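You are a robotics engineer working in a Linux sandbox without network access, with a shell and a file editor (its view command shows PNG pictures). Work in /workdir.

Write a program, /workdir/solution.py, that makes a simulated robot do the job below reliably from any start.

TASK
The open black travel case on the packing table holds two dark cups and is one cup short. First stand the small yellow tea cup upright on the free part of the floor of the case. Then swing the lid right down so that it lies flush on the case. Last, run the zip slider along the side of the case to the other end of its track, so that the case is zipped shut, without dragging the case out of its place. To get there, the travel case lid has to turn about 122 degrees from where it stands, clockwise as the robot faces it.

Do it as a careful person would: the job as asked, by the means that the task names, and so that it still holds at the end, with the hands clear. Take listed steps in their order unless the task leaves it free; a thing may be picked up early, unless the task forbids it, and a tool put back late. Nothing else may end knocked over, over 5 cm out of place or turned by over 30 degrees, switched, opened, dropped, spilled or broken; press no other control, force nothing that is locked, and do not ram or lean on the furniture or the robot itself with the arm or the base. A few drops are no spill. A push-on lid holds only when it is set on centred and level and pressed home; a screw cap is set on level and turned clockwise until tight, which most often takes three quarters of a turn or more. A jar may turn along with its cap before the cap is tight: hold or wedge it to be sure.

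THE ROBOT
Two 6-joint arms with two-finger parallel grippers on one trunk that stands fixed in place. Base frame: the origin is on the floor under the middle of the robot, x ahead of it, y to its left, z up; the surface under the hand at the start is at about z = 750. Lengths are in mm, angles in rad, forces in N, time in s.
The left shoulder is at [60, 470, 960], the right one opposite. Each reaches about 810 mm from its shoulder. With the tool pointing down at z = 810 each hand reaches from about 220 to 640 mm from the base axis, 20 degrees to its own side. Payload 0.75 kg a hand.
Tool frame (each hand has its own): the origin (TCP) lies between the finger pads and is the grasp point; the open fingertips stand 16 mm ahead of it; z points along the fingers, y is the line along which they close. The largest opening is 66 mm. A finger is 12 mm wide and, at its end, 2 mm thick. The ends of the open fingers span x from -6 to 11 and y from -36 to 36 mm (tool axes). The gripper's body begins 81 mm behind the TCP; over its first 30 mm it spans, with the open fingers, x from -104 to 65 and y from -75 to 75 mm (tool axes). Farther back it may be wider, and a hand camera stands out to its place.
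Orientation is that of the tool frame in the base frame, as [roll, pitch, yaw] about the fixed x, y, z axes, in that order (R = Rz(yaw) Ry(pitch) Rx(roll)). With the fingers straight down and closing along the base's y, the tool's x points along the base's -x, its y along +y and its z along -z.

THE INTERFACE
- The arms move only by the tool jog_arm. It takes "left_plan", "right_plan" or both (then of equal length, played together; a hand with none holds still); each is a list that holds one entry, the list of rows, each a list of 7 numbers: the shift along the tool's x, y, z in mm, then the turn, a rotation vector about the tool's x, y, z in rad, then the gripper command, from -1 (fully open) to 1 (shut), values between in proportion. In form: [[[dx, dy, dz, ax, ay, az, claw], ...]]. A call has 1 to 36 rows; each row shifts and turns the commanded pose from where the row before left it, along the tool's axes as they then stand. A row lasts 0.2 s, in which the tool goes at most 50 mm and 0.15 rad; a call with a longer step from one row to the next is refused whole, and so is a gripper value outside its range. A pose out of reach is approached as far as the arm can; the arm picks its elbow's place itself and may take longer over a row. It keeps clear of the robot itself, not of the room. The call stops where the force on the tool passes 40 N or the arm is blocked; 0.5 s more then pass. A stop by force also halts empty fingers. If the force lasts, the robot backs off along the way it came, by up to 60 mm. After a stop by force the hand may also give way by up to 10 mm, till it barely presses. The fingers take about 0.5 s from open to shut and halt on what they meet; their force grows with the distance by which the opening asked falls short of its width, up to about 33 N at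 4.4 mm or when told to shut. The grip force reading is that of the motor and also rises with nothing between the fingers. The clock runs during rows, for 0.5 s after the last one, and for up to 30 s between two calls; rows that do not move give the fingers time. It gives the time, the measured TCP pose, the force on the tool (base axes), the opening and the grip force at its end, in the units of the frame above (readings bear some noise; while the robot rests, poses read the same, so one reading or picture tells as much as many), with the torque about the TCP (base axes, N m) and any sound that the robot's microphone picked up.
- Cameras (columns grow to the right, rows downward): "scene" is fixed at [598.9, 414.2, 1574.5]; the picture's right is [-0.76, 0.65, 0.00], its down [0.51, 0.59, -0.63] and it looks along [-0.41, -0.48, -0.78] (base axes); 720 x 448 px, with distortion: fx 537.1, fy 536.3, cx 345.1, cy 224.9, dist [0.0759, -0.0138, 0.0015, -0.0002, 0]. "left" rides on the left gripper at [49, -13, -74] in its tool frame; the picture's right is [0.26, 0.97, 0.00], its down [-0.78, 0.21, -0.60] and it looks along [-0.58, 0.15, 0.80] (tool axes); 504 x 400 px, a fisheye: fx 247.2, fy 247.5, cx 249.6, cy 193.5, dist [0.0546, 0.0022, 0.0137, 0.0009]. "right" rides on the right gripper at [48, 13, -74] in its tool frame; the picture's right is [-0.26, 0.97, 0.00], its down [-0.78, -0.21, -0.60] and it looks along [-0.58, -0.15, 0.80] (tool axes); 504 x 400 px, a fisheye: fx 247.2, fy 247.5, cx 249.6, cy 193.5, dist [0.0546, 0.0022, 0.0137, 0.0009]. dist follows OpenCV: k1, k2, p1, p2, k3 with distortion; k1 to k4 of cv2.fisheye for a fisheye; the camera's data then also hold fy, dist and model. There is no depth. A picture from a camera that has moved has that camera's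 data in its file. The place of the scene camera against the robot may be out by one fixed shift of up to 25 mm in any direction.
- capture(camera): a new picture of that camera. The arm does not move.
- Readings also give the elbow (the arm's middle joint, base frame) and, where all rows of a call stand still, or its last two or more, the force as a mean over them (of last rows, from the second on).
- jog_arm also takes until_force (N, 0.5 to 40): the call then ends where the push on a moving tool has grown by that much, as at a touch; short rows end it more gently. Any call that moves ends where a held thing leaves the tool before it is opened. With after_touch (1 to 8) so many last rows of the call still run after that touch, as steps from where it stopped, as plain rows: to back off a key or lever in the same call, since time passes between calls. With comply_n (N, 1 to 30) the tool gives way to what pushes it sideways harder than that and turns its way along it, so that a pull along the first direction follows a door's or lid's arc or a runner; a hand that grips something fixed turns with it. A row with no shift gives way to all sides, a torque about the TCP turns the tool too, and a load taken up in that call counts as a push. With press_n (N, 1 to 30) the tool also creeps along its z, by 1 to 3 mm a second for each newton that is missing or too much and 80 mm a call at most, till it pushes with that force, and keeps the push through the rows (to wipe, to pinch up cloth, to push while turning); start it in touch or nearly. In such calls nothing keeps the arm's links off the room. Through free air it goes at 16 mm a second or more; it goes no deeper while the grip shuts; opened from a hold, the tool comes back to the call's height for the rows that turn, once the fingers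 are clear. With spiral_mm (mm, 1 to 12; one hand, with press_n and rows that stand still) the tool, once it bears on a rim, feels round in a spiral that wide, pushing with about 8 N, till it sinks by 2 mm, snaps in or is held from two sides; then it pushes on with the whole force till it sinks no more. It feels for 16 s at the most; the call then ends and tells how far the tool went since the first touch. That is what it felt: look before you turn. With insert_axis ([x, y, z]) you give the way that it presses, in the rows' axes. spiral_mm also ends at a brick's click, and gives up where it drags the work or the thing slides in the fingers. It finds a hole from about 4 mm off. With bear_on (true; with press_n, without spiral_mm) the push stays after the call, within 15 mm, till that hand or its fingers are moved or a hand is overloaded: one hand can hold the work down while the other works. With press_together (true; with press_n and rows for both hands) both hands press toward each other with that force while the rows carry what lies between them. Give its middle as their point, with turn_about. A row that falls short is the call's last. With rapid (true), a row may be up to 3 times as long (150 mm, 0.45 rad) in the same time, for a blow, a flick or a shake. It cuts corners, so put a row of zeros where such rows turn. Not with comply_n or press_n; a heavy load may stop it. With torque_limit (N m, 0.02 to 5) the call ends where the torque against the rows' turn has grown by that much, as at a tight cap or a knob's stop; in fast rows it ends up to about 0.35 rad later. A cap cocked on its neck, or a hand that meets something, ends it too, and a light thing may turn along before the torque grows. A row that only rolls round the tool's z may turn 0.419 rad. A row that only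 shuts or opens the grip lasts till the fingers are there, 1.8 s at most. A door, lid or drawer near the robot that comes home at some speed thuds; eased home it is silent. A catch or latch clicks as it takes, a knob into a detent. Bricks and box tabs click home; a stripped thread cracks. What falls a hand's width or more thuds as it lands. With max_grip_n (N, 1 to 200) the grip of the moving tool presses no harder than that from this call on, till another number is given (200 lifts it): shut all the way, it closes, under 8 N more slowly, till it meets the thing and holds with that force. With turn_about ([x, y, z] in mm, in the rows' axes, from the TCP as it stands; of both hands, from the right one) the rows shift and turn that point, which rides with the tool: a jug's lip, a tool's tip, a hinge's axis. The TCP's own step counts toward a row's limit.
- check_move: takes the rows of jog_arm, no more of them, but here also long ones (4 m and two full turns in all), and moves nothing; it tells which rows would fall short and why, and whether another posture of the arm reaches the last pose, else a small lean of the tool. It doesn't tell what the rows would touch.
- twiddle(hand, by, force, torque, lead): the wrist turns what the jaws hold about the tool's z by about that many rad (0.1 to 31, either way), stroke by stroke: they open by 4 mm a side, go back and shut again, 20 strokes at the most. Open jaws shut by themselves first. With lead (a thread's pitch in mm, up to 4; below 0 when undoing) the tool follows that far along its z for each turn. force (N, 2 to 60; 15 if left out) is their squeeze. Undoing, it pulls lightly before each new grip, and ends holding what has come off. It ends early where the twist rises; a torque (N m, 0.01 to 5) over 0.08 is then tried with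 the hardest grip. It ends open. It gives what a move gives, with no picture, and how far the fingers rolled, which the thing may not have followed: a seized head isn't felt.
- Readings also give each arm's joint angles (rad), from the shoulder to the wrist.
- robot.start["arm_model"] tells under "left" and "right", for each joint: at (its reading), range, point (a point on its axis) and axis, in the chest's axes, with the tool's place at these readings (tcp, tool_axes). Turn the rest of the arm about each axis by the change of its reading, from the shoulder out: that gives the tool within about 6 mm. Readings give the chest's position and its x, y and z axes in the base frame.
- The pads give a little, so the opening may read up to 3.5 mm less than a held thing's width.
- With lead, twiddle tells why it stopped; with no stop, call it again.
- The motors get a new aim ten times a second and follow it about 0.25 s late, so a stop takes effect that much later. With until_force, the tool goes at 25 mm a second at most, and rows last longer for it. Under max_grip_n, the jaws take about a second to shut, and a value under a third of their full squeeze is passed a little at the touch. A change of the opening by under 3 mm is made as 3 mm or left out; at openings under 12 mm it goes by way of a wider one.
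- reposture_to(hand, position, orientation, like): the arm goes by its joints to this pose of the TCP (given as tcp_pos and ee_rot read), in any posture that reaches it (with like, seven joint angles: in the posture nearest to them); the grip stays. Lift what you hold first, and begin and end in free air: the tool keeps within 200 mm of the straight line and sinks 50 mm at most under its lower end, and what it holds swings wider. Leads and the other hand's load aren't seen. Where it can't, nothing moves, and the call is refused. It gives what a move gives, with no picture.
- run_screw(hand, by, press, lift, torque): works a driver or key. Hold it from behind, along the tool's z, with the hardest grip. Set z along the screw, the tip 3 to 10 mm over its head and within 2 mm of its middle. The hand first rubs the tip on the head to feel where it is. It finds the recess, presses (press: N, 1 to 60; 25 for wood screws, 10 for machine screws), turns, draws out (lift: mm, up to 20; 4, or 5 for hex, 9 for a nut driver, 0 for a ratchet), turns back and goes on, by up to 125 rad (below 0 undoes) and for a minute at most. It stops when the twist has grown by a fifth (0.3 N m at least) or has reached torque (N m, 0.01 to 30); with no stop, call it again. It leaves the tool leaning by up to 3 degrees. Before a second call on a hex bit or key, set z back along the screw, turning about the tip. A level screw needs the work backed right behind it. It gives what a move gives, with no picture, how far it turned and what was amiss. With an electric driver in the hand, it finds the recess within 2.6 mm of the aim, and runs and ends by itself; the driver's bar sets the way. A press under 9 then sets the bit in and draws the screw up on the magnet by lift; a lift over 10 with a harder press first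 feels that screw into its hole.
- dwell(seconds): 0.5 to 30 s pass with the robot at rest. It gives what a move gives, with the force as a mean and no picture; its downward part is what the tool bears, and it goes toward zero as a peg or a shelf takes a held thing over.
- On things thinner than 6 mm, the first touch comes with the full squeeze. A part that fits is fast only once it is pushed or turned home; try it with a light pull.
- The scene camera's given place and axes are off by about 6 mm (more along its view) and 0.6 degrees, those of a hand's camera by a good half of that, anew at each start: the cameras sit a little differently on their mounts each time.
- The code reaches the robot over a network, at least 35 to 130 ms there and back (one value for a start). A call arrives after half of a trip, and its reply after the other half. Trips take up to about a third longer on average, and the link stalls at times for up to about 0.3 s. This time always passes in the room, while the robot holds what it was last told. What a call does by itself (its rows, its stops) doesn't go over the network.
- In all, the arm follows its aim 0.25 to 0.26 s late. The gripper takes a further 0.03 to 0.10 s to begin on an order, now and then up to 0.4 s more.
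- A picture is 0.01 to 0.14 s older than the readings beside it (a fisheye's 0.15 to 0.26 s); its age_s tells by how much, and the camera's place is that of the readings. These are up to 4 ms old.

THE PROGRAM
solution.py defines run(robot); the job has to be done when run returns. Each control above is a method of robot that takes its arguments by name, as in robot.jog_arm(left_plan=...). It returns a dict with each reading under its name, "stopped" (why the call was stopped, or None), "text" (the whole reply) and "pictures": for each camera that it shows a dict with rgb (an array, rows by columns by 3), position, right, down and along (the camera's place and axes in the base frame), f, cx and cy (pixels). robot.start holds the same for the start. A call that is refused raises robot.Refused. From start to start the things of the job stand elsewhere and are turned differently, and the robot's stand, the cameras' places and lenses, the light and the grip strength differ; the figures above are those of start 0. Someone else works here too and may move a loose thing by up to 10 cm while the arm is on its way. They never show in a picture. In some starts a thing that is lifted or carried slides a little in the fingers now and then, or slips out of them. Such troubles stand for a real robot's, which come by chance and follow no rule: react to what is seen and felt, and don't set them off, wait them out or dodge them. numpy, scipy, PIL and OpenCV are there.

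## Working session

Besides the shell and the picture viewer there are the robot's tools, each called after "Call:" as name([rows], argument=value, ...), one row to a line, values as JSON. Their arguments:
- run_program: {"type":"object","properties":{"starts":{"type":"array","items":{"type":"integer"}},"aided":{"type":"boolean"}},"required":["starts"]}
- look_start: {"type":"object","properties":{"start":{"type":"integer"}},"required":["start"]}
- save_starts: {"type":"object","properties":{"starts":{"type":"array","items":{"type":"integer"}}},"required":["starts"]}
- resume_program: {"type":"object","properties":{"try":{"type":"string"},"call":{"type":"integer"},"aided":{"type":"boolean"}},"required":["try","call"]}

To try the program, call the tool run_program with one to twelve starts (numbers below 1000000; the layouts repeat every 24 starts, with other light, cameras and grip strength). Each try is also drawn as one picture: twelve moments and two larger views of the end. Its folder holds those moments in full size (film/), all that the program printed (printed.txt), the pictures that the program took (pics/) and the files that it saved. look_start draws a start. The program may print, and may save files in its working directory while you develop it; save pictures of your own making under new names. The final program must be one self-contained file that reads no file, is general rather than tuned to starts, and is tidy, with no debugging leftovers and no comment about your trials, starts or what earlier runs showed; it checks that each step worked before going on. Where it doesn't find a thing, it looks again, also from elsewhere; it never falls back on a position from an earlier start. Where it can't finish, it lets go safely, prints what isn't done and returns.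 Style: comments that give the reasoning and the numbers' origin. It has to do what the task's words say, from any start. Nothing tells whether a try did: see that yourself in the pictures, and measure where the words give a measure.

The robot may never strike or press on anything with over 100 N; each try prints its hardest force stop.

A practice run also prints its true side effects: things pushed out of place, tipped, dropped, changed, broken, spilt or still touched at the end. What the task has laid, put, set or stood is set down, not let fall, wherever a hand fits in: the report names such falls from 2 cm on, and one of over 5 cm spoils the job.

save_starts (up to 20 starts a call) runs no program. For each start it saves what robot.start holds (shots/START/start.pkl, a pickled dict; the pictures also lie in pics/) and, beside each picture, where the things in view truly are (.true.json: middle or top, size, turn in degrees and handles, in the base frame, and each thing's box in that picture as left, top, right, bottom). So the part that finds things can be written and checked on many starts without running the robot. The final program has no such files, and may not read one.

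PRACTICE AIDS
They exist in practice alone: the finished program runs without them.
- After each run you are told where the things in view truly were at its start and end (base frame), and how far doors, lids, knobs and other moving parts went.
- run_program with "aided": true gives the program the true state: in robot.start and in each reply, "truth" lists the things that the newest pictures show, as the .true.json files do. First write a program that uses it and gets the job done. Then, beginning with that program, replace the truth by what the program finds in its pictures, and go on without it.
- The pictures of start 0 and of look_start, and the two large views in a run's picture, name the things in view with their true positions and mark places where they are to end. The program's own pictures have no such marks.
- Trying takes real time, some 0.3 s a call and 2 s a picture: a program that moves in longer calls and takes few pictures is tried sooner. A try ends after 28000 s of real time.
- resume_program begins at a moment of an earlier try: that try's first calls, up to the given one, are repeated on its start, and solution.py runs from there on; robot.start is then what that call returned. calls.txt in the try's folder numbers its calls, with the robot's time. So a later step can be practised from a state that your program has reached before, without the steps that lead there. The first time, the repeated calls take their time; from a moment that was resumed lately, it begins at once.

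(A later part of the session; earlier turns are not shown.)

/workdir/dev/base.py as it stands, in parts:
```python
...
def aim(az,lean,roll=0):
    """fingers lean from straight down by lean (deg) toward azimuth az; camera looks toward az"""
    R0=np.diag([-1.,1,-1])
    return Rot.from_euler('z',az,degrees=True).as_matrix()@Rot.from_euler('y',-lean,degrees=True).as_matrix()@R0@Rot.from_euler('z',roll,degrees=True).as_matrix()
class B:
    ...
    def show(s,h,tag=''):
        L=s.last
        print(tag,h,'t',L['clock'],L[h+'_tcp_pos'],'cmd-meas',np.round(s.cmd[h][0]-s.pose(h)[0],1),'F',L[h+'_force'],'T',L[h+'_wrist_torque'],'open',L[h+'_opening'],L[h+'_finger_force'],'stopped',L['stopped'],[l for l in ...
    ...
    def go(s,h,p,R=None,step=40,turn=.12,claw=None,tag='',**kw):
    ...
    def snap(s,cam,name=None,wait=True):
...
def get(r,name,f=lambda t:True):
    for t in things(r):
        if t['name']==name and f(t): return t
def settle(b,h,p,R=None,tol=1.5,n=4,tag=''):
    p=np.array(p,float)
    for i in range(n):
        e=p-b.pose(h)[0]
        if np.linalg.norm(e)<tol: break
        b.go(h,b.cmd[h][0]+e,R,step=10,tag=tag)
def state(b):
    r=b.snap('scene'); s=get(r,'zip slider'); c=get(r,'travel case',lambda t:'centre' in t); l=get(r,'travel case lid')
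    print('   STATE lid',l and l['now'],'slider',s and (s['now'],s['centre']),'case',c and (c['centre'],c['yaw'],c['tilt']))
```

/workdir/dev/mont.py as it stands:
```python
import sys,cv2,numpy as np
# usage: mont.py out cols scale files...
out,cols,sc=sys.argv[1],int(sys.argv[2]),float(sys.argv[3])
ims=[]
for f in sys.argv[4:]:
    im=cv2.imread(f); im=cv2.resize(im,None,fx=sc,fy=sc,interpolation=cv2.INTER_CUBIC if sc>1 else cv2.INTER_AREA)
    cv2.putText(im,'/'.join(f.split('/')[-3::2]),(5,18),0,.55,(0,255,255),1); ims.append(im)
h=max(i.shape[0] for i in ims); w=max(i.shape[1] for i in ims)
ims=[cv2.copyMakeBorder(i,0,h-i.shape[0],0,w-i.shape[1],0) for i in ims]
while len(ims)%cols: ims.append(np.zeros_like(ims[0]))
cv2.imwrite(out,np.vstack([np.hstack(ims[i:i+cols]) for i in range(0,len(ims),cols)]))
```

Call:
resume_program(try="runs/010_start1", call=53, aided=true)

```text
start 1: the program ran to its end; ended at 138 s after 70 calls; force stops 0; side effects: travel case lid is still touched; travel case zip is still touched; picture: runs/011_start1/film.png
truly, at the start (base frame, mm): tea cup middle [292.0, -127.0, 767.0], turned -29.0 degrees; travel case top [400.0, 100.0, 755.0], turned 1.0 degrees; travel case lid middle [399.0, 295.0, 868.0], turned to 125.0 degrees (shut 0.0, open 125.0); zip slider middle [301.0, 55.0, 798.0], slid to 95.0 (shut 0.0, open 95.0); travel case middle [400.0, 100.0, 773.0], turned 0.0 degrees; tea cup middle [368.0, 140.0, 771.0], turned 1.0 degrees; tea cup middle [432.0, 135.0, 771.0], turned 1.0 degrees; pressed tea button middle [530.0, -125.0, 761.0], turned -90.0 degrees; tea dish middle [530.0, -140.0, 759.0], turned -90.0 degrees; pressed tea button middle [530.0, -155.0, 761.0], turned -90.0 degrees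; dial middle [530.0, 350.0, 798.0], turned to 0.0 degrees (shut 0.0, open 355.0)
truly, at the end (base frame, mm): tea cup middle [292.0, -127.0, 767.0], turned -29.0 degrees; travel case lid middle [405.0, 97.0, 831.0], turned to -0.0 degrees (shut 0.0, open 125.0); zip slider middle [310.0, 137.0, 804.0], slid to 22.1 (shut 0.0, open 95.0); travel case middle [404.0, 98.0, 775.0], turned -7.0 degrees; tea dish middle [530.0, -140.0, 759.0], turned -90.0 degrees; clay teapot middle [691.0, 160.0, 777.0], turned 164.0 degrees; dial middle [530.0, 350.0, 798.0], turned to 0.0 degrees (shut 0.0, open 355.0); tea timer middle [530.0, 350.0, 767.0], turned -90.0 degrees; teapot lid middle [748.0, 10.0, 812.0], turned -18.0 degrees; teapot middle [758.0, 10.0, 779.0], turned -178.0 degrees; tea cup middle [762.0, 106.0, 767.0], turned -90.0 degrees; tasting bowl middle [540.0, -290.0, 773.0], turned -90.0 degrees; worn gift box lid middle [743.0, -152.0, 820.0], turned -88.0 degrees; worn gift box middle [743.0, -152.0, 789.0], turned -88.0 degrees; tea scale tare button middle [514.0, 465.0, 769.0], slid to -0.0 (shut 0.0, open 2.0); teapot middle [831.0, 77.0, 778.0], turned -128.0 degrees
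truly, parts that move: travel case lid turns from 0 (shut) to 125 (open) degrees: 125 at the start, -0 to 125 on the way, -0 at the end; zip slider slides from 0 (shut) to 95 (open) mm: 95 at the start, -0 to 95 on the way, 22.1 at the end; dial turns from 0 (shut) to 355 (open) degrees: 0 at the start, 0 to 0 on the way, 0 at the end; tea scale tare button slides from 0 (shut) to 2 (open) mm: -0 at the start, -0 to -0 on the way, -0 at the end
)
 right t 112.3 [417.7, 35.0, 863.4] cmd-meas [ 1.   6.6 20.6] F [-4.2, -7.6, -6.2] T [0.34, -0.15, -0.02] open 0.0 22.9 stopped None []
   STATE lid 0.9 slider (15.5, [309.0, 142.0, 804.0]) case ([401.0, 94.0, 776.0], -8.0, 2)
 right t 115.3 [424.2, 43.0, 861.1] cmd-meas [ -5.5  -1.4 -22.1] F [4.2, 5.1, 15.9] T [-0.4, 0.21, 0.04] open 0.0 22.5 stopped None []
   STATE lid -0.0 slider (17.0, [310.0, 142.0, 804.0]) case ([403.0, 98.0, 776.0], -7.0, 2)
 left t 116.5 [300.0, 149.1, 815.7] cmd-meas [-1.1 -2.2  0.1] F [-3.2, 12.8, 1.4] T [-0.31, -0.04, -0.2] open 7.0 24.8 stopped None []
   STATE lid -0.0 slider (17.1, [310.0, 142.0, 804.0]) case ([403.0, 98.0, 776.0], -7.0, 2)
 right t 119.5 [417.2, 35.4, 863.5] cmd-meas [ 1.5  6.2 20.5] F [-4.2, -5.1, -6.1] T [0.32, -0.11, 0.01] open 0.0 22.5 stopped None []
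   STATE lid 0.9 slider (17.1, [309.0, 140.0, 804.0]) case ([401.0, 94.0, 776.0], -8.0, 2)
 right t 122.5 [423.9, 43.4, 861.0] cmd-meas [ -5.2  -1.8 -22. ] F [6.2, 8.1, 16.3] T [-0.37, 0.22, 0.08] open 0.0 22.6 stopped None []
   STATE lid -0.0 slider (18.7, [310.0, 141.0, 804.0]) case ([403.0, 98.0, 776.0], -7.0, 2)
 left t 123.8 [299.6, 147.5, 815.8] cmd-meas [-1.  -2.6  0. ] F [-3.7, 13.1, -0.1] T [-0.32, -0.01, -0.14] open 7.0 25.4 stopped None []
   STATE lid -0.0 slider (18.8, [310.0, 141.0, 804.0]) case ([403.0, 98.0, 775.0], -7.0, 2)
 right t 126.8 [416.8, 34.9, 862.5] cmd-meas [ 1.9  6.7 21.5] F [-3.0, -5.9, -7.5] T [0.33, -0.14, 0.0] open 0.0 22.7 stopped None []
   STATE lid 0.8 slider (18.8, [309.0, 139.0, 804.0]) case ([402.0, 95.0, 775.0], -8.0, 2)
 right t 129.8 [423.8, 43.4, 860.9] cmd-meas [ -5.1  -1.8 -21.9] F [2.8, 2.9, 16.0] T [-0.44, 0.23, 0.04] open 0.0 22.8 stopped None []
   STATE lid -0.0 slider (20.5, [310.0, 139.0, 804.0]) case ([404.0, 99.0, 775.0], -7.0, 2)
 left t 131.0 [299.8, 146.1, 815.8] cmd-meas [-1.5 -3.2  0. ] F [-2.6, 13.5, 0.3] T [-0.3, -0.01, -0.13] open 7.0 24.4 stopped None []
   STATE lid -0.0 slider (20.6, [310.0, 139.0, 804.0]) case ([404.0, 99.0, 775.0], -7.0, 2)
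 right t 134.0 [416.8, 35.3, 863.5] cmd-meas [ 1.9  6.3 20.5] F [-4.5, -5.7, -6.1] T [0.33, -0.13, -0.02] open 0.0 22.8 stopped None []
   STATE lid 0.8 slider (20.6, [309.0, 137.0, 804.0]) case ([402.0, 95.0, 775.0], -8.0, 2)
 right t 137.0 [423.7, 43.3, 860.9] cmd-meas [ -5.   -1.7 -21.9] F [6.0, 6.3, 15.5] T [-0.4, 0.22, 0.06] open 0.0 23.0 stopped None []
   STATE lid -0.0 slider (21.9, [310.0, 137.0, 804.0]) case ([404.0, 98.0, 775.0], -7.0, 2)
```

```bash
cd /workdir; cut -c1-130 runs/011_start1/printed.txt
```

```text
 left t 61.1 [223.4, 168.1, 894.3] cmd-meas [-3.4  1.9  5.7] F [4.7, -12.0, -5.7] T [-0.41, 0.02, -0.2] open 33.0 0.1 stopped None
 right t 63.9 [419.6, 35.4, 901.3] cmd-meas [-0.9  6.2 -1.3] F [-12.5, -17.6, -1.5] T [-0.34, 0.12, 0.03] open 0.0 22.3 stopped No
 right t 65.0 [422.1, 39.4, 880.6] cmd-meas [-3.4  2.2 -5.6] F [3.9, 4.6, 4.5] T [-0.35, 0.16, 0.0] open 0.0 22.8 stopped None []
 right t 67.2 [423.6, 41.5, 859.8] cmd-meas [ -4.9   0.1 -16.8] F [2.9, 2.4, 12.2] T [-0.38, 0.17, 0.05] open 0.0 22.7 stopped Non
   STATE lid -0.0 slider (3.0, [311.0, 154.0, 798.0]) case ([402.0, 94.0, 773.0], -8.0, 0)
 right t 68.0 [424.6, 42.7, 859.8] cmd-meas [ -5.9  -1.1 -20.8] F [3.7, 3.3, 15.5] T [-0.39, 0.19, 0.02] open 0.0 22.9 stopped Non
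   STATE lid -0.0 slider (3.0, [311.0, 155.0, 798.0]) case ([403.0, 95.0, 773.0], -8.0, 0)
 left t 69.3 [282.3, 160.2, 841.7] cmd-meas [ 2.3 -0.2 -2.7] F [-5.5, 9.9, 4.6] T [0.36, -0.02, 0.25] open 33.0 0.1 stopped None [
 left t 71.0 [298.3, 161.2, 812.2] cmd-meas [ 1.3 -1.2 -3.2] F [-6.8, 8.7, 5.3] T [0.32, -0.08, 0.23] open 33.0 0.1 stopped None [
 left t 71.8 [299.9, 159.2, 808.7] cmd-meas [ 0.9 -0.5 -2.9] F [-6.0, 8.9, 6.0] T [0.32, -0.07, 0.27] open 33.0 0.0 stopped None [
 left t 74.8 [300.8, 158.2, 808.6] cmd-meas [ 0.   0.5 -2.8] F [-5.4, 7.7, 2.1] T [-0.23, 0.0, -0.12] open 7.0 24.3 stopped None [
 left t 76.4 [300.9, 158.1, 808.6] cmd-meas [-0.1  0.6 -2.8] F [-5.7, 9.3, 3.3] T [-0.29, 0.04, -0.21] open 7.0 24.6 stopped None 
   STATE lid -0.0 slider (7.5, [311.0, 151.0, 798.0]) case ([403.0, 96.0, 773.0], -8.0, 0)
 left t 77.6 [300.9, 160.5, 808.3] cmd-meas [-0.1 -1.8  7.5] F [3.0, -1.4, -9.0] T [-0.39, -0.04, -0.2] open 7.0 24.6 stopped None
 left t 78.9 [302.4, 166.8, 808.4] cmd-meas [-0.   1.8  7.4] F [5.2, -15.4, -8.9] T [0.34, -0.06, 0.27] open 7.0 24.5 stopped None
   STATE lid -0.0 slider (-0.0, [312.0, 160.0, 798.0]) case ([403.0, 96.0, 773.0], -8.0, 0)
 right t 81.9 [416.9, 35.1, 862.1] cmd-meas [ 1.8  6.5 21.9] F [-2.8, -6.1, -7.6] T [0.36, -0.14, 0.0] open 0.0 22.8 stopped None 
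   STATE lid 1.4 slider (-0.0, [312.0, 160.0, 798.0]) case ([401.0, 94.0, 773.0], -10.0, 0)
 right t 85.0 [423.9, 42.9, 858.7] cmd-meas [ -5.2  -1.3 -19.7] F [2.6, 3.0, 14.3] T [-0.41, 0.22, 0.05] open 0.0 22.1 stopped Non
   STATE lid -0.0 slider (0.1, [313.0, 162.0, 798.0]) case ([404.0, 99.0, 773.0], -8.0, 0)
 left t 86.4 [300.9, 161.8, 812.5] cmd-meas [-0.4 -5.   3.3] F [-3.5, 14.8, -2.0] T [-0.3, 0.14, -0.18] open 7.0 24.9 stopped None
   STATE lid -0.0 slider (5.2, [311.0, 155.0, 802.0]) case ([403.0, 99.0, 774.0], -7.0, 1)
 left t 87.6 [301.0, 159.8, 813.4] cmd-meas [-0.8 -5.   2.4] F [-4.6, 13.5, -1.4] T [-0.27, 0.16, -0.17] open 7.0 24.9 stopped Non
   STATE lid -0.0 slider (7.1, [311.0, 153.0, 803.0]) case ([403.0, 99.0, 775.0], -7.0, 2)
 right t 90.6 [418.5, 34.8, 863.6] cmd-meas [ 0.2  6.8 20.4] F [-3.9, -6.8, -6.6] T [0.37, -0.13, -0.04] open 0.0 22.5 stopped Non
   STATE lid 1.5 slider (7.3, [310.0, 150.0, 803.0]) case ([401.0, 94.0, 775.0], -8.0, 2)
 right t 93.6 [425.2, 42.4, 860.3] cmd-meas [ -6.5  -0.8 -21.3] F [4.5, 4.1, 14.2] T [-0.43, 0.2, 0.03] open 0.0 22.8 stopped None
   STATE lid -0.0 slider (9.2, [310.0, 150.0, 803.0]) case ([403.0, 98.0, 775.0], -7.0, 2)
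 left t 94.8 [300.4, 156.6, 814.5] cmd-meas [-0.5 -3.8  1.3] F [-4.7, 14.1, 0.7] T [-0.31, 0.01, -0.17] open 7.0 25.0 stopped None
   STATE lid -0.0 slider (9.9, [311.0, 150.0, 803.0]) case ([403.0, 99.0, 775.0], -7.0, 2)
 right t 97.8 [418.0, 34.5, 862.7] cmd-meas [ 0.7  7.1 21.3] F [-4.0, -7.7, -5.9] T [0.35, -0.11, -0.01] open 0.0 23.0 stopped Non
   STATE lid 0.9 slider (10.1, [309.0, 147.0, 804.0]) case ([401.0, 94.0, 775.0], -8.0, 2)
 right t 100.8 [424.3, 42.9, 860.5] cmd-meas [ -5.6  -1.3 -21.5] F [4.0, 5.8, 15.7] T [-0.38, 0.23, 0.04] open 0.0 22.4 stopped No
   STATE lid -0.0 slider (11.8, [310.0, 148.0, 804.0]) case ([403.0, 98.0, 775.0], -7.0, 2)
 left t 102.0 [300.1, 153.9, 814.7] cmd-meas [-0.5 -3.1  1.1] F [-4.8, 14.8, 1.5] T [-0.32, 0.0, -0.14] open 7.0 24.8 stopped None
   STATE lid -0.0 slider (12.9, [310.0, 147.0, 803.0]) case ([403.0, 99.0, 775.0], -7.0, 2)
 right t 105.0 [417.6, 35.1, 863.9] cmd-meas [ 1.1  6.5 20.1] F [-3.8, -6.8, -6.7] T [0.29, -0.15, 0.01] open 0.0 22.6 stopped Non
   STATE lid 0.9 slider (13.0, [310.0, 145.0, 804.0]) case ([401.0, 95.0, 775.0], -8.0, 2)
 right t 108.0 [424.2, 43.2, 860.9] cmd-meas [ -5.5  -1.6 -21.9] F [3.8, 4.4, 15.1] T [-0.42, 0.19, 0.05] open 0.0 22.5 stopped No
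   STATE lid -0.0 slider (14.6, [311.0, 146.0, 804.0]) case ([403.0, 98.0, 775.0], -7.0, 2)
 left t 109.3 [300.4, 151.5, 815.2] cmd-meas [-1.2 -2.6  0.6] F [-3.0, 15.0, -0.1] T [-0.35, 0.01, -0.17] open 7.0 24.3 stopped No
   STATE lid -0.0 slider (15.4, [310.0, 145.0, 804.0]) case ([403.0, 98.0, 775.0], -7.0, 2)
 right t 112.3 [417.7, 35.0, 863.4] cmd-meas [ 1.   6.6 20.6] F [-4.2, -7.6, -6.2] T [0.34, -0.15, -0.02] open 0.0 22.9 stopped No
   STATE lid 0.9 slider (15.5, [309.0, 142.0, 804.0]) case ([401.0, 94.0, 776.0], -8.0, 2)
 right t 115.3 [424.2, 43.0, 861.1] cmd-meas [ -5.5  -1.4 -22.1] F [4.2, 5.1, 15.9] T [-0.4, 0.21, 0.04] open 0.0 22.5 stopped Non
   STATE lid -0.0 slider (17.0, [310.0, 142.0, 804.0]) case ([403.0, 98.0, 776.0], -7.0, 2)
 left t 116.5 [300.0, 149.1, 815.7] cmd-meas [-1.1 -2.2  0.1] F [-3.2, 12.8, 1.4] T [-0.31, -0.04, -0.2] open 7.0 24.8 stopped Non
   STATE lid -0.0 slider (17.1, [310.0, 142.0, 804.0]) case ([403.0, 98.0, 776.0], -7.0, 2)
 right t 119.5 [417.2, 35.4, 863.5] cmd-meas [ 1.5  6.2 20.5] F [-4.2, -5.1, -6.1] T [0.32, -0.11, 0.01] open 0.0 22.5 stopped Non
   STATE lid 0.9 slider (17.1, [309.0, 140.0, 804.0]) case ([401.0, 94.0, 776.0], -8.0, 2)
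 right t 122.5 [423.9, 43.4, 861.0] cmd-meas [ -5.2  -1.8 -22. ] F [6.2, 8.1, 16.3] T [-0.37, 0.22, 0.08] open 0.0 22.6 stopped No
   STATE lid -0.0 slider (18.7, [310.0, 141.0, 804.0]) case ([403.0, 98.0, 776.0], -7.0, 2)
 left t 123.8 [299.6, 147.5, 815.8] cmd-meas [-1.  -2.6  0. ] F [-3.7, 13.1, -0.1] T [-0.32, -0.01, -0.14] open 7.0 25.4 stopped N
   STATE lid -0.0 slider (18.8, [310.0, 141.0, 804.0]) case ([403.0, 98.0, 775.0], -7.0, 2)
 right t 126.8 [416.8, 34.9, 862.5] cmd-meas [ 1.9  6.7 21.5] F [-3.0, -5.9, -7.5] T [0.33, -0.14, 0.0] open 0.0 22.7 stopped None
   STATE lid 0.8 slider (18.8, [309.0, 139.0, 804.0]) case ([402.0, 95.0, 775.0], -8.0, 2)
 right t 129.8 [423.8, 43.4, 860.9] cmd-meas [ -5.1  -1.8 -21.9] F [2.8, 2.9, 16.0] T [-0.44, 0.23, 0.04] open 0.0 22.8 stopped No
   STATE lid -0.0 slider (20.5, [310.0, 139.0, 804.0]) case ([404.0, 99.0, 775.0], -7.0, 2)
 left t 131.0 [299.8, 146.1, 815.8] cmd-meas [-1.5 -3.2  0. ] F [-2.6, 13.5, 0.3] T [-0.3, -0.01, -0.13] open 7.0 24.4 stopped Non
   STATE lid -0.0 slider (20.6, [310.0, 139.0, 804.0]) case ([404.0, 99.0, 775.0], -7.0, 2)
 right t 134.0 [416.8, 35.3, 863.5] cmd-meas [ 1.9  6.3 20.5] F [-4.5, -5.7, -6.1] T [0.33, -0.13, -0.02] open 0.0 22.8 stopped No
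   STATE lid 0.8 slider (20.6, [309.0, 137.0, 804.0]) case ([402.0, 95.0, 775.0], -8.0, 2)
 right t 137.0 [423.7, 43.3, 860.9] cmd-meas [ -5.   -1.7 -21.9] F [6.0, 6.3, 15.5] T [-0.4, 0.22, 0.06] open 0.0 23.0 stopped Non
   STATE lid -0.0 slider (21.9, [310.0, 137.0, 804.0]) case ([404.0, 98.0, 775.0], -7.0, 2)
```

```bash
cd /workdir; cat dev/base.py > solution.py; cat >> solution.py <<'E'
def run(robot):
    b=B(robot); r=b.snap('scene')
    t=get(r,'travel case',lambda t:'centre' in t); c=np.array(t['centre'])-[0,0,23]; yaw=t['yaw']; Rc=Rot.from_euler('z',yaw,degrees=True).as_matrix()
    b.claw={'left':1,'right':1}
    b.go('left',[220,100,1000],aim(0,28),claw=0)
    b.go('right',c+Rc@[25,-5,150],aim(70,35),claw=1)
    b.go('right',c+Rc@[25,-5,125],step=10); state(b)
    for i in range(3):
        b.go('right',b.cmd['right'][0]+[0,0,-8],step=4); state(b)
    r=b.snap('scene'); s=np.array(get(r,'zip slider')['handles'][0])
    R=aim(yaw,28); p=s+[0,0,-2]-R@[3,0,12]-[0.5,-3.5,-2]
    b.go('left',p+[-30,0,60],R); b.go('left',p+[-15,0,30],R); b.go('left',p,step=6); settle(b,'left',p); b.snap('left')
    b.go('left',b.cmd['left'][0],claw=1,max_grip_n=15); b.last=robot.dwell(seconds=1); b.show('left'); state(b)
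    b.go('left',b.cmd['left'][0]+[2,0,15],step=4); state(b)
    for i in range(11):
        b.go('left',b.cmd['left'][0]+Rc@[0,10,-.4],step=4); b.show('right'); state(b)
    b.go('left',b.cmd['left'][0]+[0,-5,0],claw=0,max_grip_n=200); b.last=robot.dwell(seconds=1); state(b)
    b.go('left',b.cmd['left'][0]+[-30,0,60]); b.snap('left')
    b.go('right',b.cmd['right'][0]+[0,0,70],step=6); state(b)
E
```

```text
(no output)
```

Call:
resume_program(try="runs/005_start1", call=109, aided=true)

```text
start 1: the program ran to its end; ended at 138 s after 56 calls; force stops 0; side effects: travel case was pushed out of place; picture: runs/012_start1/film.png
truly, at the start (base frame, mm): tea cup middle [292.0, -127.0, 767.0], turned -29.0 degrees; travel case top [400.0, 100.0, 755.0], turned 1.0 degrees; travel case lid middle [399.0, 295.0, 868.0], turned to 125.0 degrees (shut 0.0, open 125.0); zip slider middle [301.0, 55.0, 798.0], slid to 95.0 (shut 0.0, open 95.0); travel case middle [400.0, 100.0, 773.0], turned 0.0 degrees; tea cup middle [368.0, 140.0, 771.0], turned 1.0 degrees; tea cup middle [432.0, 135.0, 771.0], turned 1.0 degrees; pressed tea button middle [530.0, -125.0, 761.0], turned -90.0 degrees; tea dish middle [530.0, -140.0, 759.0], turned -90.0 degrees; pressed tea button middle [530.0, -155.0, 761.0], turned -90.0 degrees; dial middle [530.0, 350.0, 798.0], turned to 0.0 degrees (shut 0.0, open 355.0)
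truly, at the end (base frame, mm): tea cup middle [292.0, -127.0, 767.0], turned -29.0 degrees; travel case lid middle [418.0, 113.0, 835.0], turned to 3.7 degrees (shut 0.0, open 125.0); zip slider middle [313.0, 136.0, 798.0], slid to 93.4 (shut 0.0, open 95.0); travel case middle [418.0, 112.0, 773.0], turned -37.0 degrees; tea cup middle [416.0, 163.0, 771.0], turned -36.0 degrees; clay teapot lid middle [681.0, 163.0, 807.0], turned -90.0 degrees; dial middle [530.0, 350.0, 798.0], turned to 0.0 degrees (shut 0.0, open 355.0); clay teapot middle [691.0, 160.0, 777.0], turned 164.0 degrees; tea dish middle [530.0, -140.0, 759.0], turned -90.0 degrees; tea timer middle [530.0, 350.0, 767.0], turned -90.0 degrees; cork stopper middle [710.0, 234.0, 816.0], turned -90.0 degrees; tea caddy middle [710.0, 234.0, 782.0], turned -90.0 degrees; teapot lid middle [748.0, 10.0, 812.0], turned -18.0 degrees; teapot middle [758.0, 10.0, 779.0], turned -178.0 degrees; tea cup middle [762.0, 106.0, 767.0], turned -90.0 degrees; tea jar middle [784.0, 214.0, 783.0], turned -90.0 degrees
truly, parts that move: travel case lid turns from 0 (shut) to 125 (open) degrees: 125 at the start, 2.7 to 125 on the way, 3.7 at the end; zip slider slides from 0 (shut) to 95 (open) mm: 95 at the start, 93.2 to 95 on the way, 93.4 at the end; dial turns from 0 (shut) to 355 (open) degrees: 0 at the start, 0 to 0 on the way, 0 at the end
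1]
left_force: [0.3, -2.5, 0.8]
left_wrist_torque: [0.32, -0.04, 0.21]
left_opening: 0.0
left_finger_force: 22.5
left_joint angles: [1.15, 0.33, 0.0, 2.115, -0.77, 0.665, 1.747]
left_elbow: [122.9, 329.9, 1225.0]
right_tcp_pos: [434.8, 93.7, 864.7]
right_ee_rot: [-3.124, 0.634, -1.918]
right_force: [-3.2, -5.4, -0.4]
right_wrist_torque: [0.16, -0.05, -0.03]
right_opening: 0.0
right_finger_force: 20.4
right_joint angles: [0.941, 0.895, 0.0, 0.93, 0.23, 0.71, -0.407]
right_elbow: [219.9, -251.0, 1101.1]
left joints allow a turn about the tool's z of: [4.712, -1.222]
chest position: [-0.1, -0.1, 960.1]
chest axes: [[1.0, 0.0, 0.0001], [0.0, 1.0, 0.0], [-0.0001, 0.0, 1.0]]
stopped in row 3 (left hand): the held thing left the tool; the commanded pose is now the measured one
 left t 128.4 [293.2, 159.5, 817.2] cmd-meas [0. 0. 0.] F [0.3, -2.5, 0.8] T [0.32, -0.04, 0.21] open 0.0 22.5 stopped stopped in row 3 (left hand): the held thing left the tool; the commanded pose is now the measured one ['stopped in row 3 (left hand): the held thing left the tool; the commanded pose is now the measured one']
 right t 128.4 [434.8, 93.7, 864.7] cmd-meas [ -9.8   0.3 -13.7] F [-3.2, -5.4, -0.4] T [0.16, -0.05, -0.03] open 0.0 20.4 stopped stopped in row 3 (left hand): the held thing left the tool; the commanded pose is now the measured one ['stopped in row 3 (left hand): the held thing left the tool; the commanded pose is now the measured one']
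   STATE lid 2.8 slider (93.2, [312.0, 150.0, 798.0]) case ([415.0, 118.0, 773.0], -41.0, 0)
 left t 129.6 [292.3, 168.9, 811.4] cmd-meas [0.9 0.6 5.4] F [4.9, -11.5, -6.4] T [0.36, -0.02, 0.26] open 0.0 22.8 stopped None []
 right t 129.6 [434.9, 93.7, 864.8] cmd-meas [ -9.9   0.3 -13.8] F [-2.9, -5.2, -0.7] T [0.17, -0.01, -0.06] open 0.0 20.9 stopped None []
   STATE lid 2.8 slider (93.2, [312.0, 150.0, 798.0]) case ([415.0, 118.0, 773.0], -41.0, 0)
 left t 130.9 [292.4, 168.1, 812.2] cmd-meas [ 0.8 -3.6  4.6] F [-1.8, 6.4, -5.0] T [-0.35, 0.05, -0.24] open 33.0 0.0 stopped None []
   STATE lid 2.8 slider (93.4, [314.0, 138.0, 798.0]) case ([419.0, 114.0, 773.0], -36.0, 0)
 left t 133.5 [263.0, 166.8, 864.9] cmd-meas [ 0.2 -2.3 11.9] F [1.1, 0.5, -9.5] T [-0.28, -0.04, -0.22] open 33.0 0.0 stopped None []
 right t 137.6 [431.5, 90.0, 912.0] cmd-meas [-6.5  4.   9. ] F [-2.0, -2.2, -8.4] T [0.37, -0.15, -0.05] open 0.0 20.5 stopped None []
   STATE lid 3.7 slider (93.4, [313.0, 136.0, 798.0]) case ([418.0, 112.0, 773.0], -37.0, 0)
```

```bash
cd /workdir; cut -c1-130 runs/012_start1/printed.txt
```

```text
 left t 94.0 [218.7, 99.3, 981.0] cmd-meas [ 1.3  0.7 19. ] F [2.0, -4.4, -6.2] T [-0.37, 0.13, -0.11] open 33.0 0.1 stopped None 
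 right t 96.8 [428.6, 90.2, 899.9] cmd-meas [-3.6  3.8  0.1] F [-15.2, -21.8, -1.3] T [0.12, -0.24, -0.05] open 0.0 20.5 stopped N
 right t 98.0 [429.4, 93.6, 881.3] cmd-meas [-4.4  0.4 -6.3] F [5.1, 5.5, 5.2] T [-0.36, 0.18, 0.09] open 0.0 21.0 stopped None []
   STATE lid 3.9 slider (95.0, [301.0, 54.0, 798.0]) case ([400.0, 99.0, 773.0], 0.0, 0)
 right t 99.0 [429.1, 93.6, 873.4] cmd-meas [-4.1  0.4 -6.4] F [4.6, 6.0, 5.9] T [-0.39, 0.17, 0.1] open 0.0 21.2 stopped None []
   STATE lid 3.9 slider (95.0, [301.0, 54.0, 798.0]) case ([400.0, 99.0, 773.0], 0.0, 0)
 right t 100.0 [429.3, 93.7, 865.9] cmd-meas [-4.3  0.3 -6.9] F [3.9, 6.2, 6.2] T [-0.35, 0.17, 0.1] open 0.0 21.2 stopped None []
   STATE lid 3.3 slider (95.0, [301.0, 54.0, 798.0]) case ([400.0, 99.0, 773.0], 0.0, 0)
 right t 101.0 [430.3, 95.3, 864.5] cmd-meas [ -5.3  -1.3 -13.5] F [7.6, 8.3, 10.0] T [-0.37, 0.12, 0.08] open 0.0 20.6 stopped No
   STATE lid 2.7 slider (95.0, [302.0, 55.0, 798.0]) case ([401.0, 100.0, 773.0], 0.0, 0)
 left t 102.5 [258.1, 59.6, 865.3] cmd-meas [ 2.4 -1.1  3.7] F [-3.8, 13.5, 2.6] T [0.34, 0.02, 0.19] open 33.0 0.0 stopped None [
 left t 103.2 [274.2, 56.8, 837.8] cmd-meas [1.3 1.7 1.2] F [-0.8, -0.2, 5.5] T [0.34, 0.03, 0.21] open 33.0 0.0 stopped None []
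 left t 105.0 [288.4, 59.9, 804.8] cmd-meas [ 2.1 -1.4  4.2] F [-6.8, 12.6, 5.9] T [0.37, 0.01, 0.23] open 33.0 0.0 stopped None [
 left t 105.7 [290.4, 57.2, 806.6] cmd-meas [ 2.2 -0.1  6.6] F [-5.5, 13.9, 1.6] T [-0.33, -0.05, -0.24] open 33.0 0.1 stopped Non
 left t 106.5 [290.3, 57.7, 806.6] cmd-meas [2.4 0.7 9. ] F [-2.2, 3.4, -0.4] T [-0.38, -0.22, -0.23] open 33.0 0.1 stopped None [
 left t 107.3 [289.8, 58.5, 806.4] cmd-meas [ 3.2  0.7 11.6] F [-0.6, -1.6, -2.5] T [-0.32, -0.24, -0.23] open 33.0 0.0 stopped No
 left t 108.0 [289.9, 59.2, 806.6] cmd-meas [ 3.8 -0.  14. ] F [-2.4, -0.8, -5.5] T [-0.37, -0.28, -0.23] open 33.0 0.0 stopped No
 left t 111.1 [290.0, 59.4, 806.9] cmd-meas [ 3.7 -0.2 13.7] F [-3.3, 2.3, -1.2] T [-0.38, -0.3, -0.26] open 7.0 23.8 stopped None
 left t 112.6 [290.1, 59.4, 807.1] cmd-meas [ 3.6 -0.2 13.5] F [-2.1, 3.5, 0.5] T [-0.33, 0.01, -0.33] open 7.0 23.4 stopped None 
   STATE lid 2.7 slider (95.0, [303.0, 55.0, 798.0]) case ([401.0, 101.0, 773.0], 0.0, 0)
 left t 114.0 [288.6, 63.5, 807.8] cmd-meas [ 7.1 -4.3 27.8] F [-0.2, -2.9, -11.2] T [-0.49, -0.02, -0.38] open 6.8 23.2 stopped N
   STATE lid 2.7 slider (94.9, [302.0, 59.0, 799.0]) case ([401.0, 102.0, 773.0], -1.0, 0)
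 left t 115.2 [287.2, 69.0, 810.8] cmd-meas [ 8.5  0.2 24.4] F [2.7, -20.0, -13.0] T [0.28, 0.12, -0.03] open 7.0 23.4 stopped Non
 right t 115.2 [431.5, 96.0, 865.4] cmd-meas [ -6.5  -2.  -14.4] F [3.5, 3.2, 6.9] T [-0.16, 0.08, 0.05] open 0.0 20.8 stopped Non
   STATE lid 2.7 slider (94.8, [300.0, 64.0, 802.0]) case ([401.0, 103.0, 775.0], -3.0, 1)
 left t 116.5 [285.4, 77.2, 811.4] cmd-meas [10.3  2.  23.4] F [1.6, -19.9, -13.3] T [0.28, 0.12, -0.04] open 7.2 24.2 stopped Non
 right t 116.5 [431.5, 96.1, 865.5] cmd-meas [ -6.5  -2.1 -14.5] F [2.7, 3.1, 7.5] T [-0.07, 0.1, 0.03] open 0.0 20.7 stopped None
   STATE lid 2.7 slider (94.6, [298.0, 72.0, 802.0]) case ([401.0, 105.0, 775.0], -6.0, 1)
 left t 118.2 [285.5, 87.7, 812.2] cmd-meas [10.2  1.5 22.2] F [-0.8, -18.6, -12.6] T [0.29, 0.02, -0.1] open 8.0 16.1 stopped Non
 right t 118.2 [432.9, 95.3, 865.7] cmd-meas [ -7.9  -1.3 -14.7] F [3.4, 2.8, 6.7] T [0.03, 0.08, -0.04] open 0.0 20.5 stopped Non
   STATE lid 2.7 slider (94.2, [298.0, 81.0, 803.0]) case ([403.0, 107.0, 775.0], -10.0, 2)
 left t 119.9 [285.7, 98.3, 811.6] cmd-meas [10.   0.9 22.4] F [0.4, -17.7, -12.2] T [0.2, 0.18, 0.03] open 8.8 15.6 stopped None 
 right t 119.9 [433.4, 95.0, 865.7] cmd-meas [ -8.4  -1.  -14.7] F [3.4, 3.0, 6.8] T [0.1, 0.04, -0.06] open 0.0 20.6 stopped None
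   STATE lid 2.7 slider (93.9, [298.0, 91.0, 802.0]) case ([404.0, 109.0, 775.0], -14.0, 2)
 left t 121.1 [286.2, 108.1, 811.7] cmd-meas [ 9.5  1.1 21.9] F [0.4, -18.9, -11.5] T [0.32, 0.12, 0.07] open 9.0 16.2 stopped Non
 right t 121.1 [433.8, 94.8, 865.5] cmd-meas [ -8.8  -0.8 -14.5] F [5.4, 3.4, 7.1] T [0.06, 0.1, -0.04] open 0.0 20.5 stopped None
   STATE lid 2.7 slider (93.7, [299.0, 100.0, 802.0]) case ([406.0, 111.0, 775.0], -18.0, 1)
 left t 122.9 [286.7, 119.4, 811.4] cmd-meas [ 9.  -0.2 21.8] F [-2.1, -10.5, -12.6] T [-0.15, 0.03, -0.25] open 9.5 15.5 stopped 
 right t 122.9 [434.0, 94.7, 865.5] cmd-meas [ -9.   -0.7 -14.5] F [3.0, 4.0, 6.1] T [0.2, -0.07, -0.04] open 0.0 20.5 stopped Non
   STATE lid 2.7 slider (93.5, [300.0, 110.0, 802.0]) case ([407.0, 113.0, 775.0], -22.0, 2)
 left t 124.1 [288.0, 128.5, 811.6] cmd-meas [ 7.7  0.7 21.2] F [2.3, -16.5, -11.3] T [0.31, 0.07, 0.11] open 10.0 16.3 stopped No
 right t 124.1 [434.2, 94.6, 865.5] cmd-meas [ -9.2  -0.6 -14.5] F [3.5, 3.3, 6.5] T [0.16, -0.02, -0.07] open 0.0 20.8 stopped No
   STATE lid 2.7 slider (93.3, [301.0, 119.0, 802.0]) case ([408.0, 114.0, 775.0], -26.0, 1)
 left t 125.3 [289.3, 138.6, 812.5] cmd-meas [ 6.4  0.6 19.9] F [3.5, -16.7, -12.8] T [0.35, 0.08, 0.12] open 10.2 17.0 stopped No
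 right t 125.3 [434.1, 94.6, 865.6] cmd-meas [ -9.1  -0.6 -14.6] F [4.0, 3.0, 6.7] T [0.05, -0.11, -0.03] open 0.0 20.8 stopped No
   STATE lid 2.7 slider (93.3, [302.0, 128.0, 803.0]) case ([409.0, 116.0, 775.0], -30.0, 2)
 left t 126.5 [289.1, 149.4, 812.9] cmd-meas [ 6.6 -0.2 19.1] F [1.6, -15.8, -10.9] T [0.31, 0.08, 0.19] open 9.0 13.8 stopped Non
 right t 126.5 [434.2, 94.7, 865.8] cmd-meas [ -9.2  -0.7 -14.8] F [3.2, 2.4, 7.1] T [0.11, -0.11, -0.11] open 0.0 20.7 stopped No
   STATE lid 2.7 slider (93.2, [305.0, 137.0, 804.0]) case ([410.0, 118.0, 775.0], -34.0, 2)
STOP left t 128.4 [293.2, 159.5, 817.2] cmd-meas [ 2.5 -0.3 14.4] F [0.3, -2.5, 0.8] T [0.32, -0.04, 0.21] open 0.0 22.5 stopped s
clock: 128.4
left_tcp_pos: [293.2, 159.5, 817.2]
left_ee_rot: [3.108, 0.478, 3.121]
left_force: [0.3, -2.5, 0.8]
left_wrist_torque: [0.32, -0.04, 0.21]
left_opening: 0.0
left_finger_force: 22.5
left_joint angles: [1.15, 0.33, 0.0, 2.115, -0.77, 0.665, 1.747]
left_elbow: [122.9, 329.9, 1225.0]
right_tcp_pos: [434.8, 93.7, 864.7]
right_ee_rot: [-3.124, 0.634, -1.918]
right_force: [-3.2, -5.4, -0.4]
right_wrist_torque: [0.16, -0.05, -0.03]
right_opening: 0.0
right_finger_force: 20.4
right_joint angles: [0.941, 0.895, 0.0, 0.93, 0.23, 0.71, -0.407]
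right_elbow: [219.9, -251.0, 1101.1]
left joints allow a turn about the tool's z of: [4.712, -1.222]
chest position: [-0.1, -0.1, 960.1]
chest axes: [[1.0, 0.0, 0.0001], [0.0, 1.0, 0.0], [-0.0001, 0.0, 1.0]]
stopped in row 3 (left hand): the held thing left the tool; the commanded pose is now the measured one
 left t 128.4 [293.2, 159.5, 817.2] cmd-meas [0. 0. 0.] F [0.3, -2.5, 0.8] T [0.32, -0.04, 0.21] open 0.0 22.5 stopped stopped in 
 right t 128.4 [434.8, 93.7, 864.7] cmd-meas [ -9.8   0.3 -13.7] F [-3.2, -5.4, -0.4] T [0.16, -0.05, -0.03] open 0.0 20.4 stopped
   STATE lid 2.8 slider (93.2, [312.0, 150.0, 798.0]) case ([415.0, 118.0, 773.0], -41.0, 0)
 left t 129.6 [292.3, 168.9, 811.4] cmd-meas [0.9 0.6 5.4] F [4.9, -11.5, -6.4] T [0.36, -0.02, 0.26] open 0.0 22.8 stopped None [
 right t 129.6 [434.9, 93.7, 864.8] cmd-meas [ -9.9   0.3 -13.8] F [-2.9, -5.2, -0.7] T [0.17, -0.01, -0.06] open 0.0 20.9 stopped
   STATE lid 2.8 slider (93.2, [312.0, 150.0, 798.0]) case ([415.0, 118.0, 773.0], -41.0, 0)
 left t 130.9 [292.4, 168.1, 812.2] cmd-meas [ 0.8 -3.6  4.6] F [-1.8, 6.4, -5.0] T [-0.35, 0.05, -0.24] open 33.0 0.0 stopped Non
   STATE lid 2.8 slider (93.4, [314.0, 138.0, 798.0]) case ([419.0, 114.0, 773.0], -36.0, 0)
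 left t 133.5 [263.0, 166.8, 864.9] cmd-meas [ 0.2 -2.3 11.9] F [1.1, 0.5, -9.5] T [-0.28, -0.04, -0.22] open 33.0 0.0 stopped Non
 right t 137.6 [431.5, 90.0, 912.0] cmd-meas [-6.5  4.   9. ] F [-2.0, -2.2, -8.4] T [0.37, -0.15, -0.05] open 0.0 20.5 stopped No
   STATE lid 3.7 slider (93.4, [313.0, 136.0, 798.0]) case ([418.0, 112.0, 773.0], -37.0, 0)
```

```bash
cd /workdir; cat > /tmp/a.py <<'E'
import sys; sys.path.insert(0,'dev')
from vis import *
import matplotlib; matplotlib.use('Agg')
E
python /tmp/a.py 2>&1 | tail -1; python dev/mont.py pics/m.png 2 1.3 runs/012_start1/film/*_0[15]*.png shots/{2,5,7,9}/pics/*scene.png 2>&1 | tail -1; ls runs/012_start1/film
```

```text
ModuleNotFoundError: No module named 'matplotlib'

00_92s.png
01_98s.png
02_100s.png
03_101s.png
04_113s.png
05_114s.png
06_118s.png
07_121s.png
08_124s.png
09_127s.png
10_133s.png
11_138s.png
```

```bash
cd /workdir; python dev/mont.py pics/m.png 2 1.3 runs/012_start1/film/04_113s.png runs/010_start1/film/02*.png shots/{2,5,7,9}/pics/*scene.png
```

```text
(no output)
```

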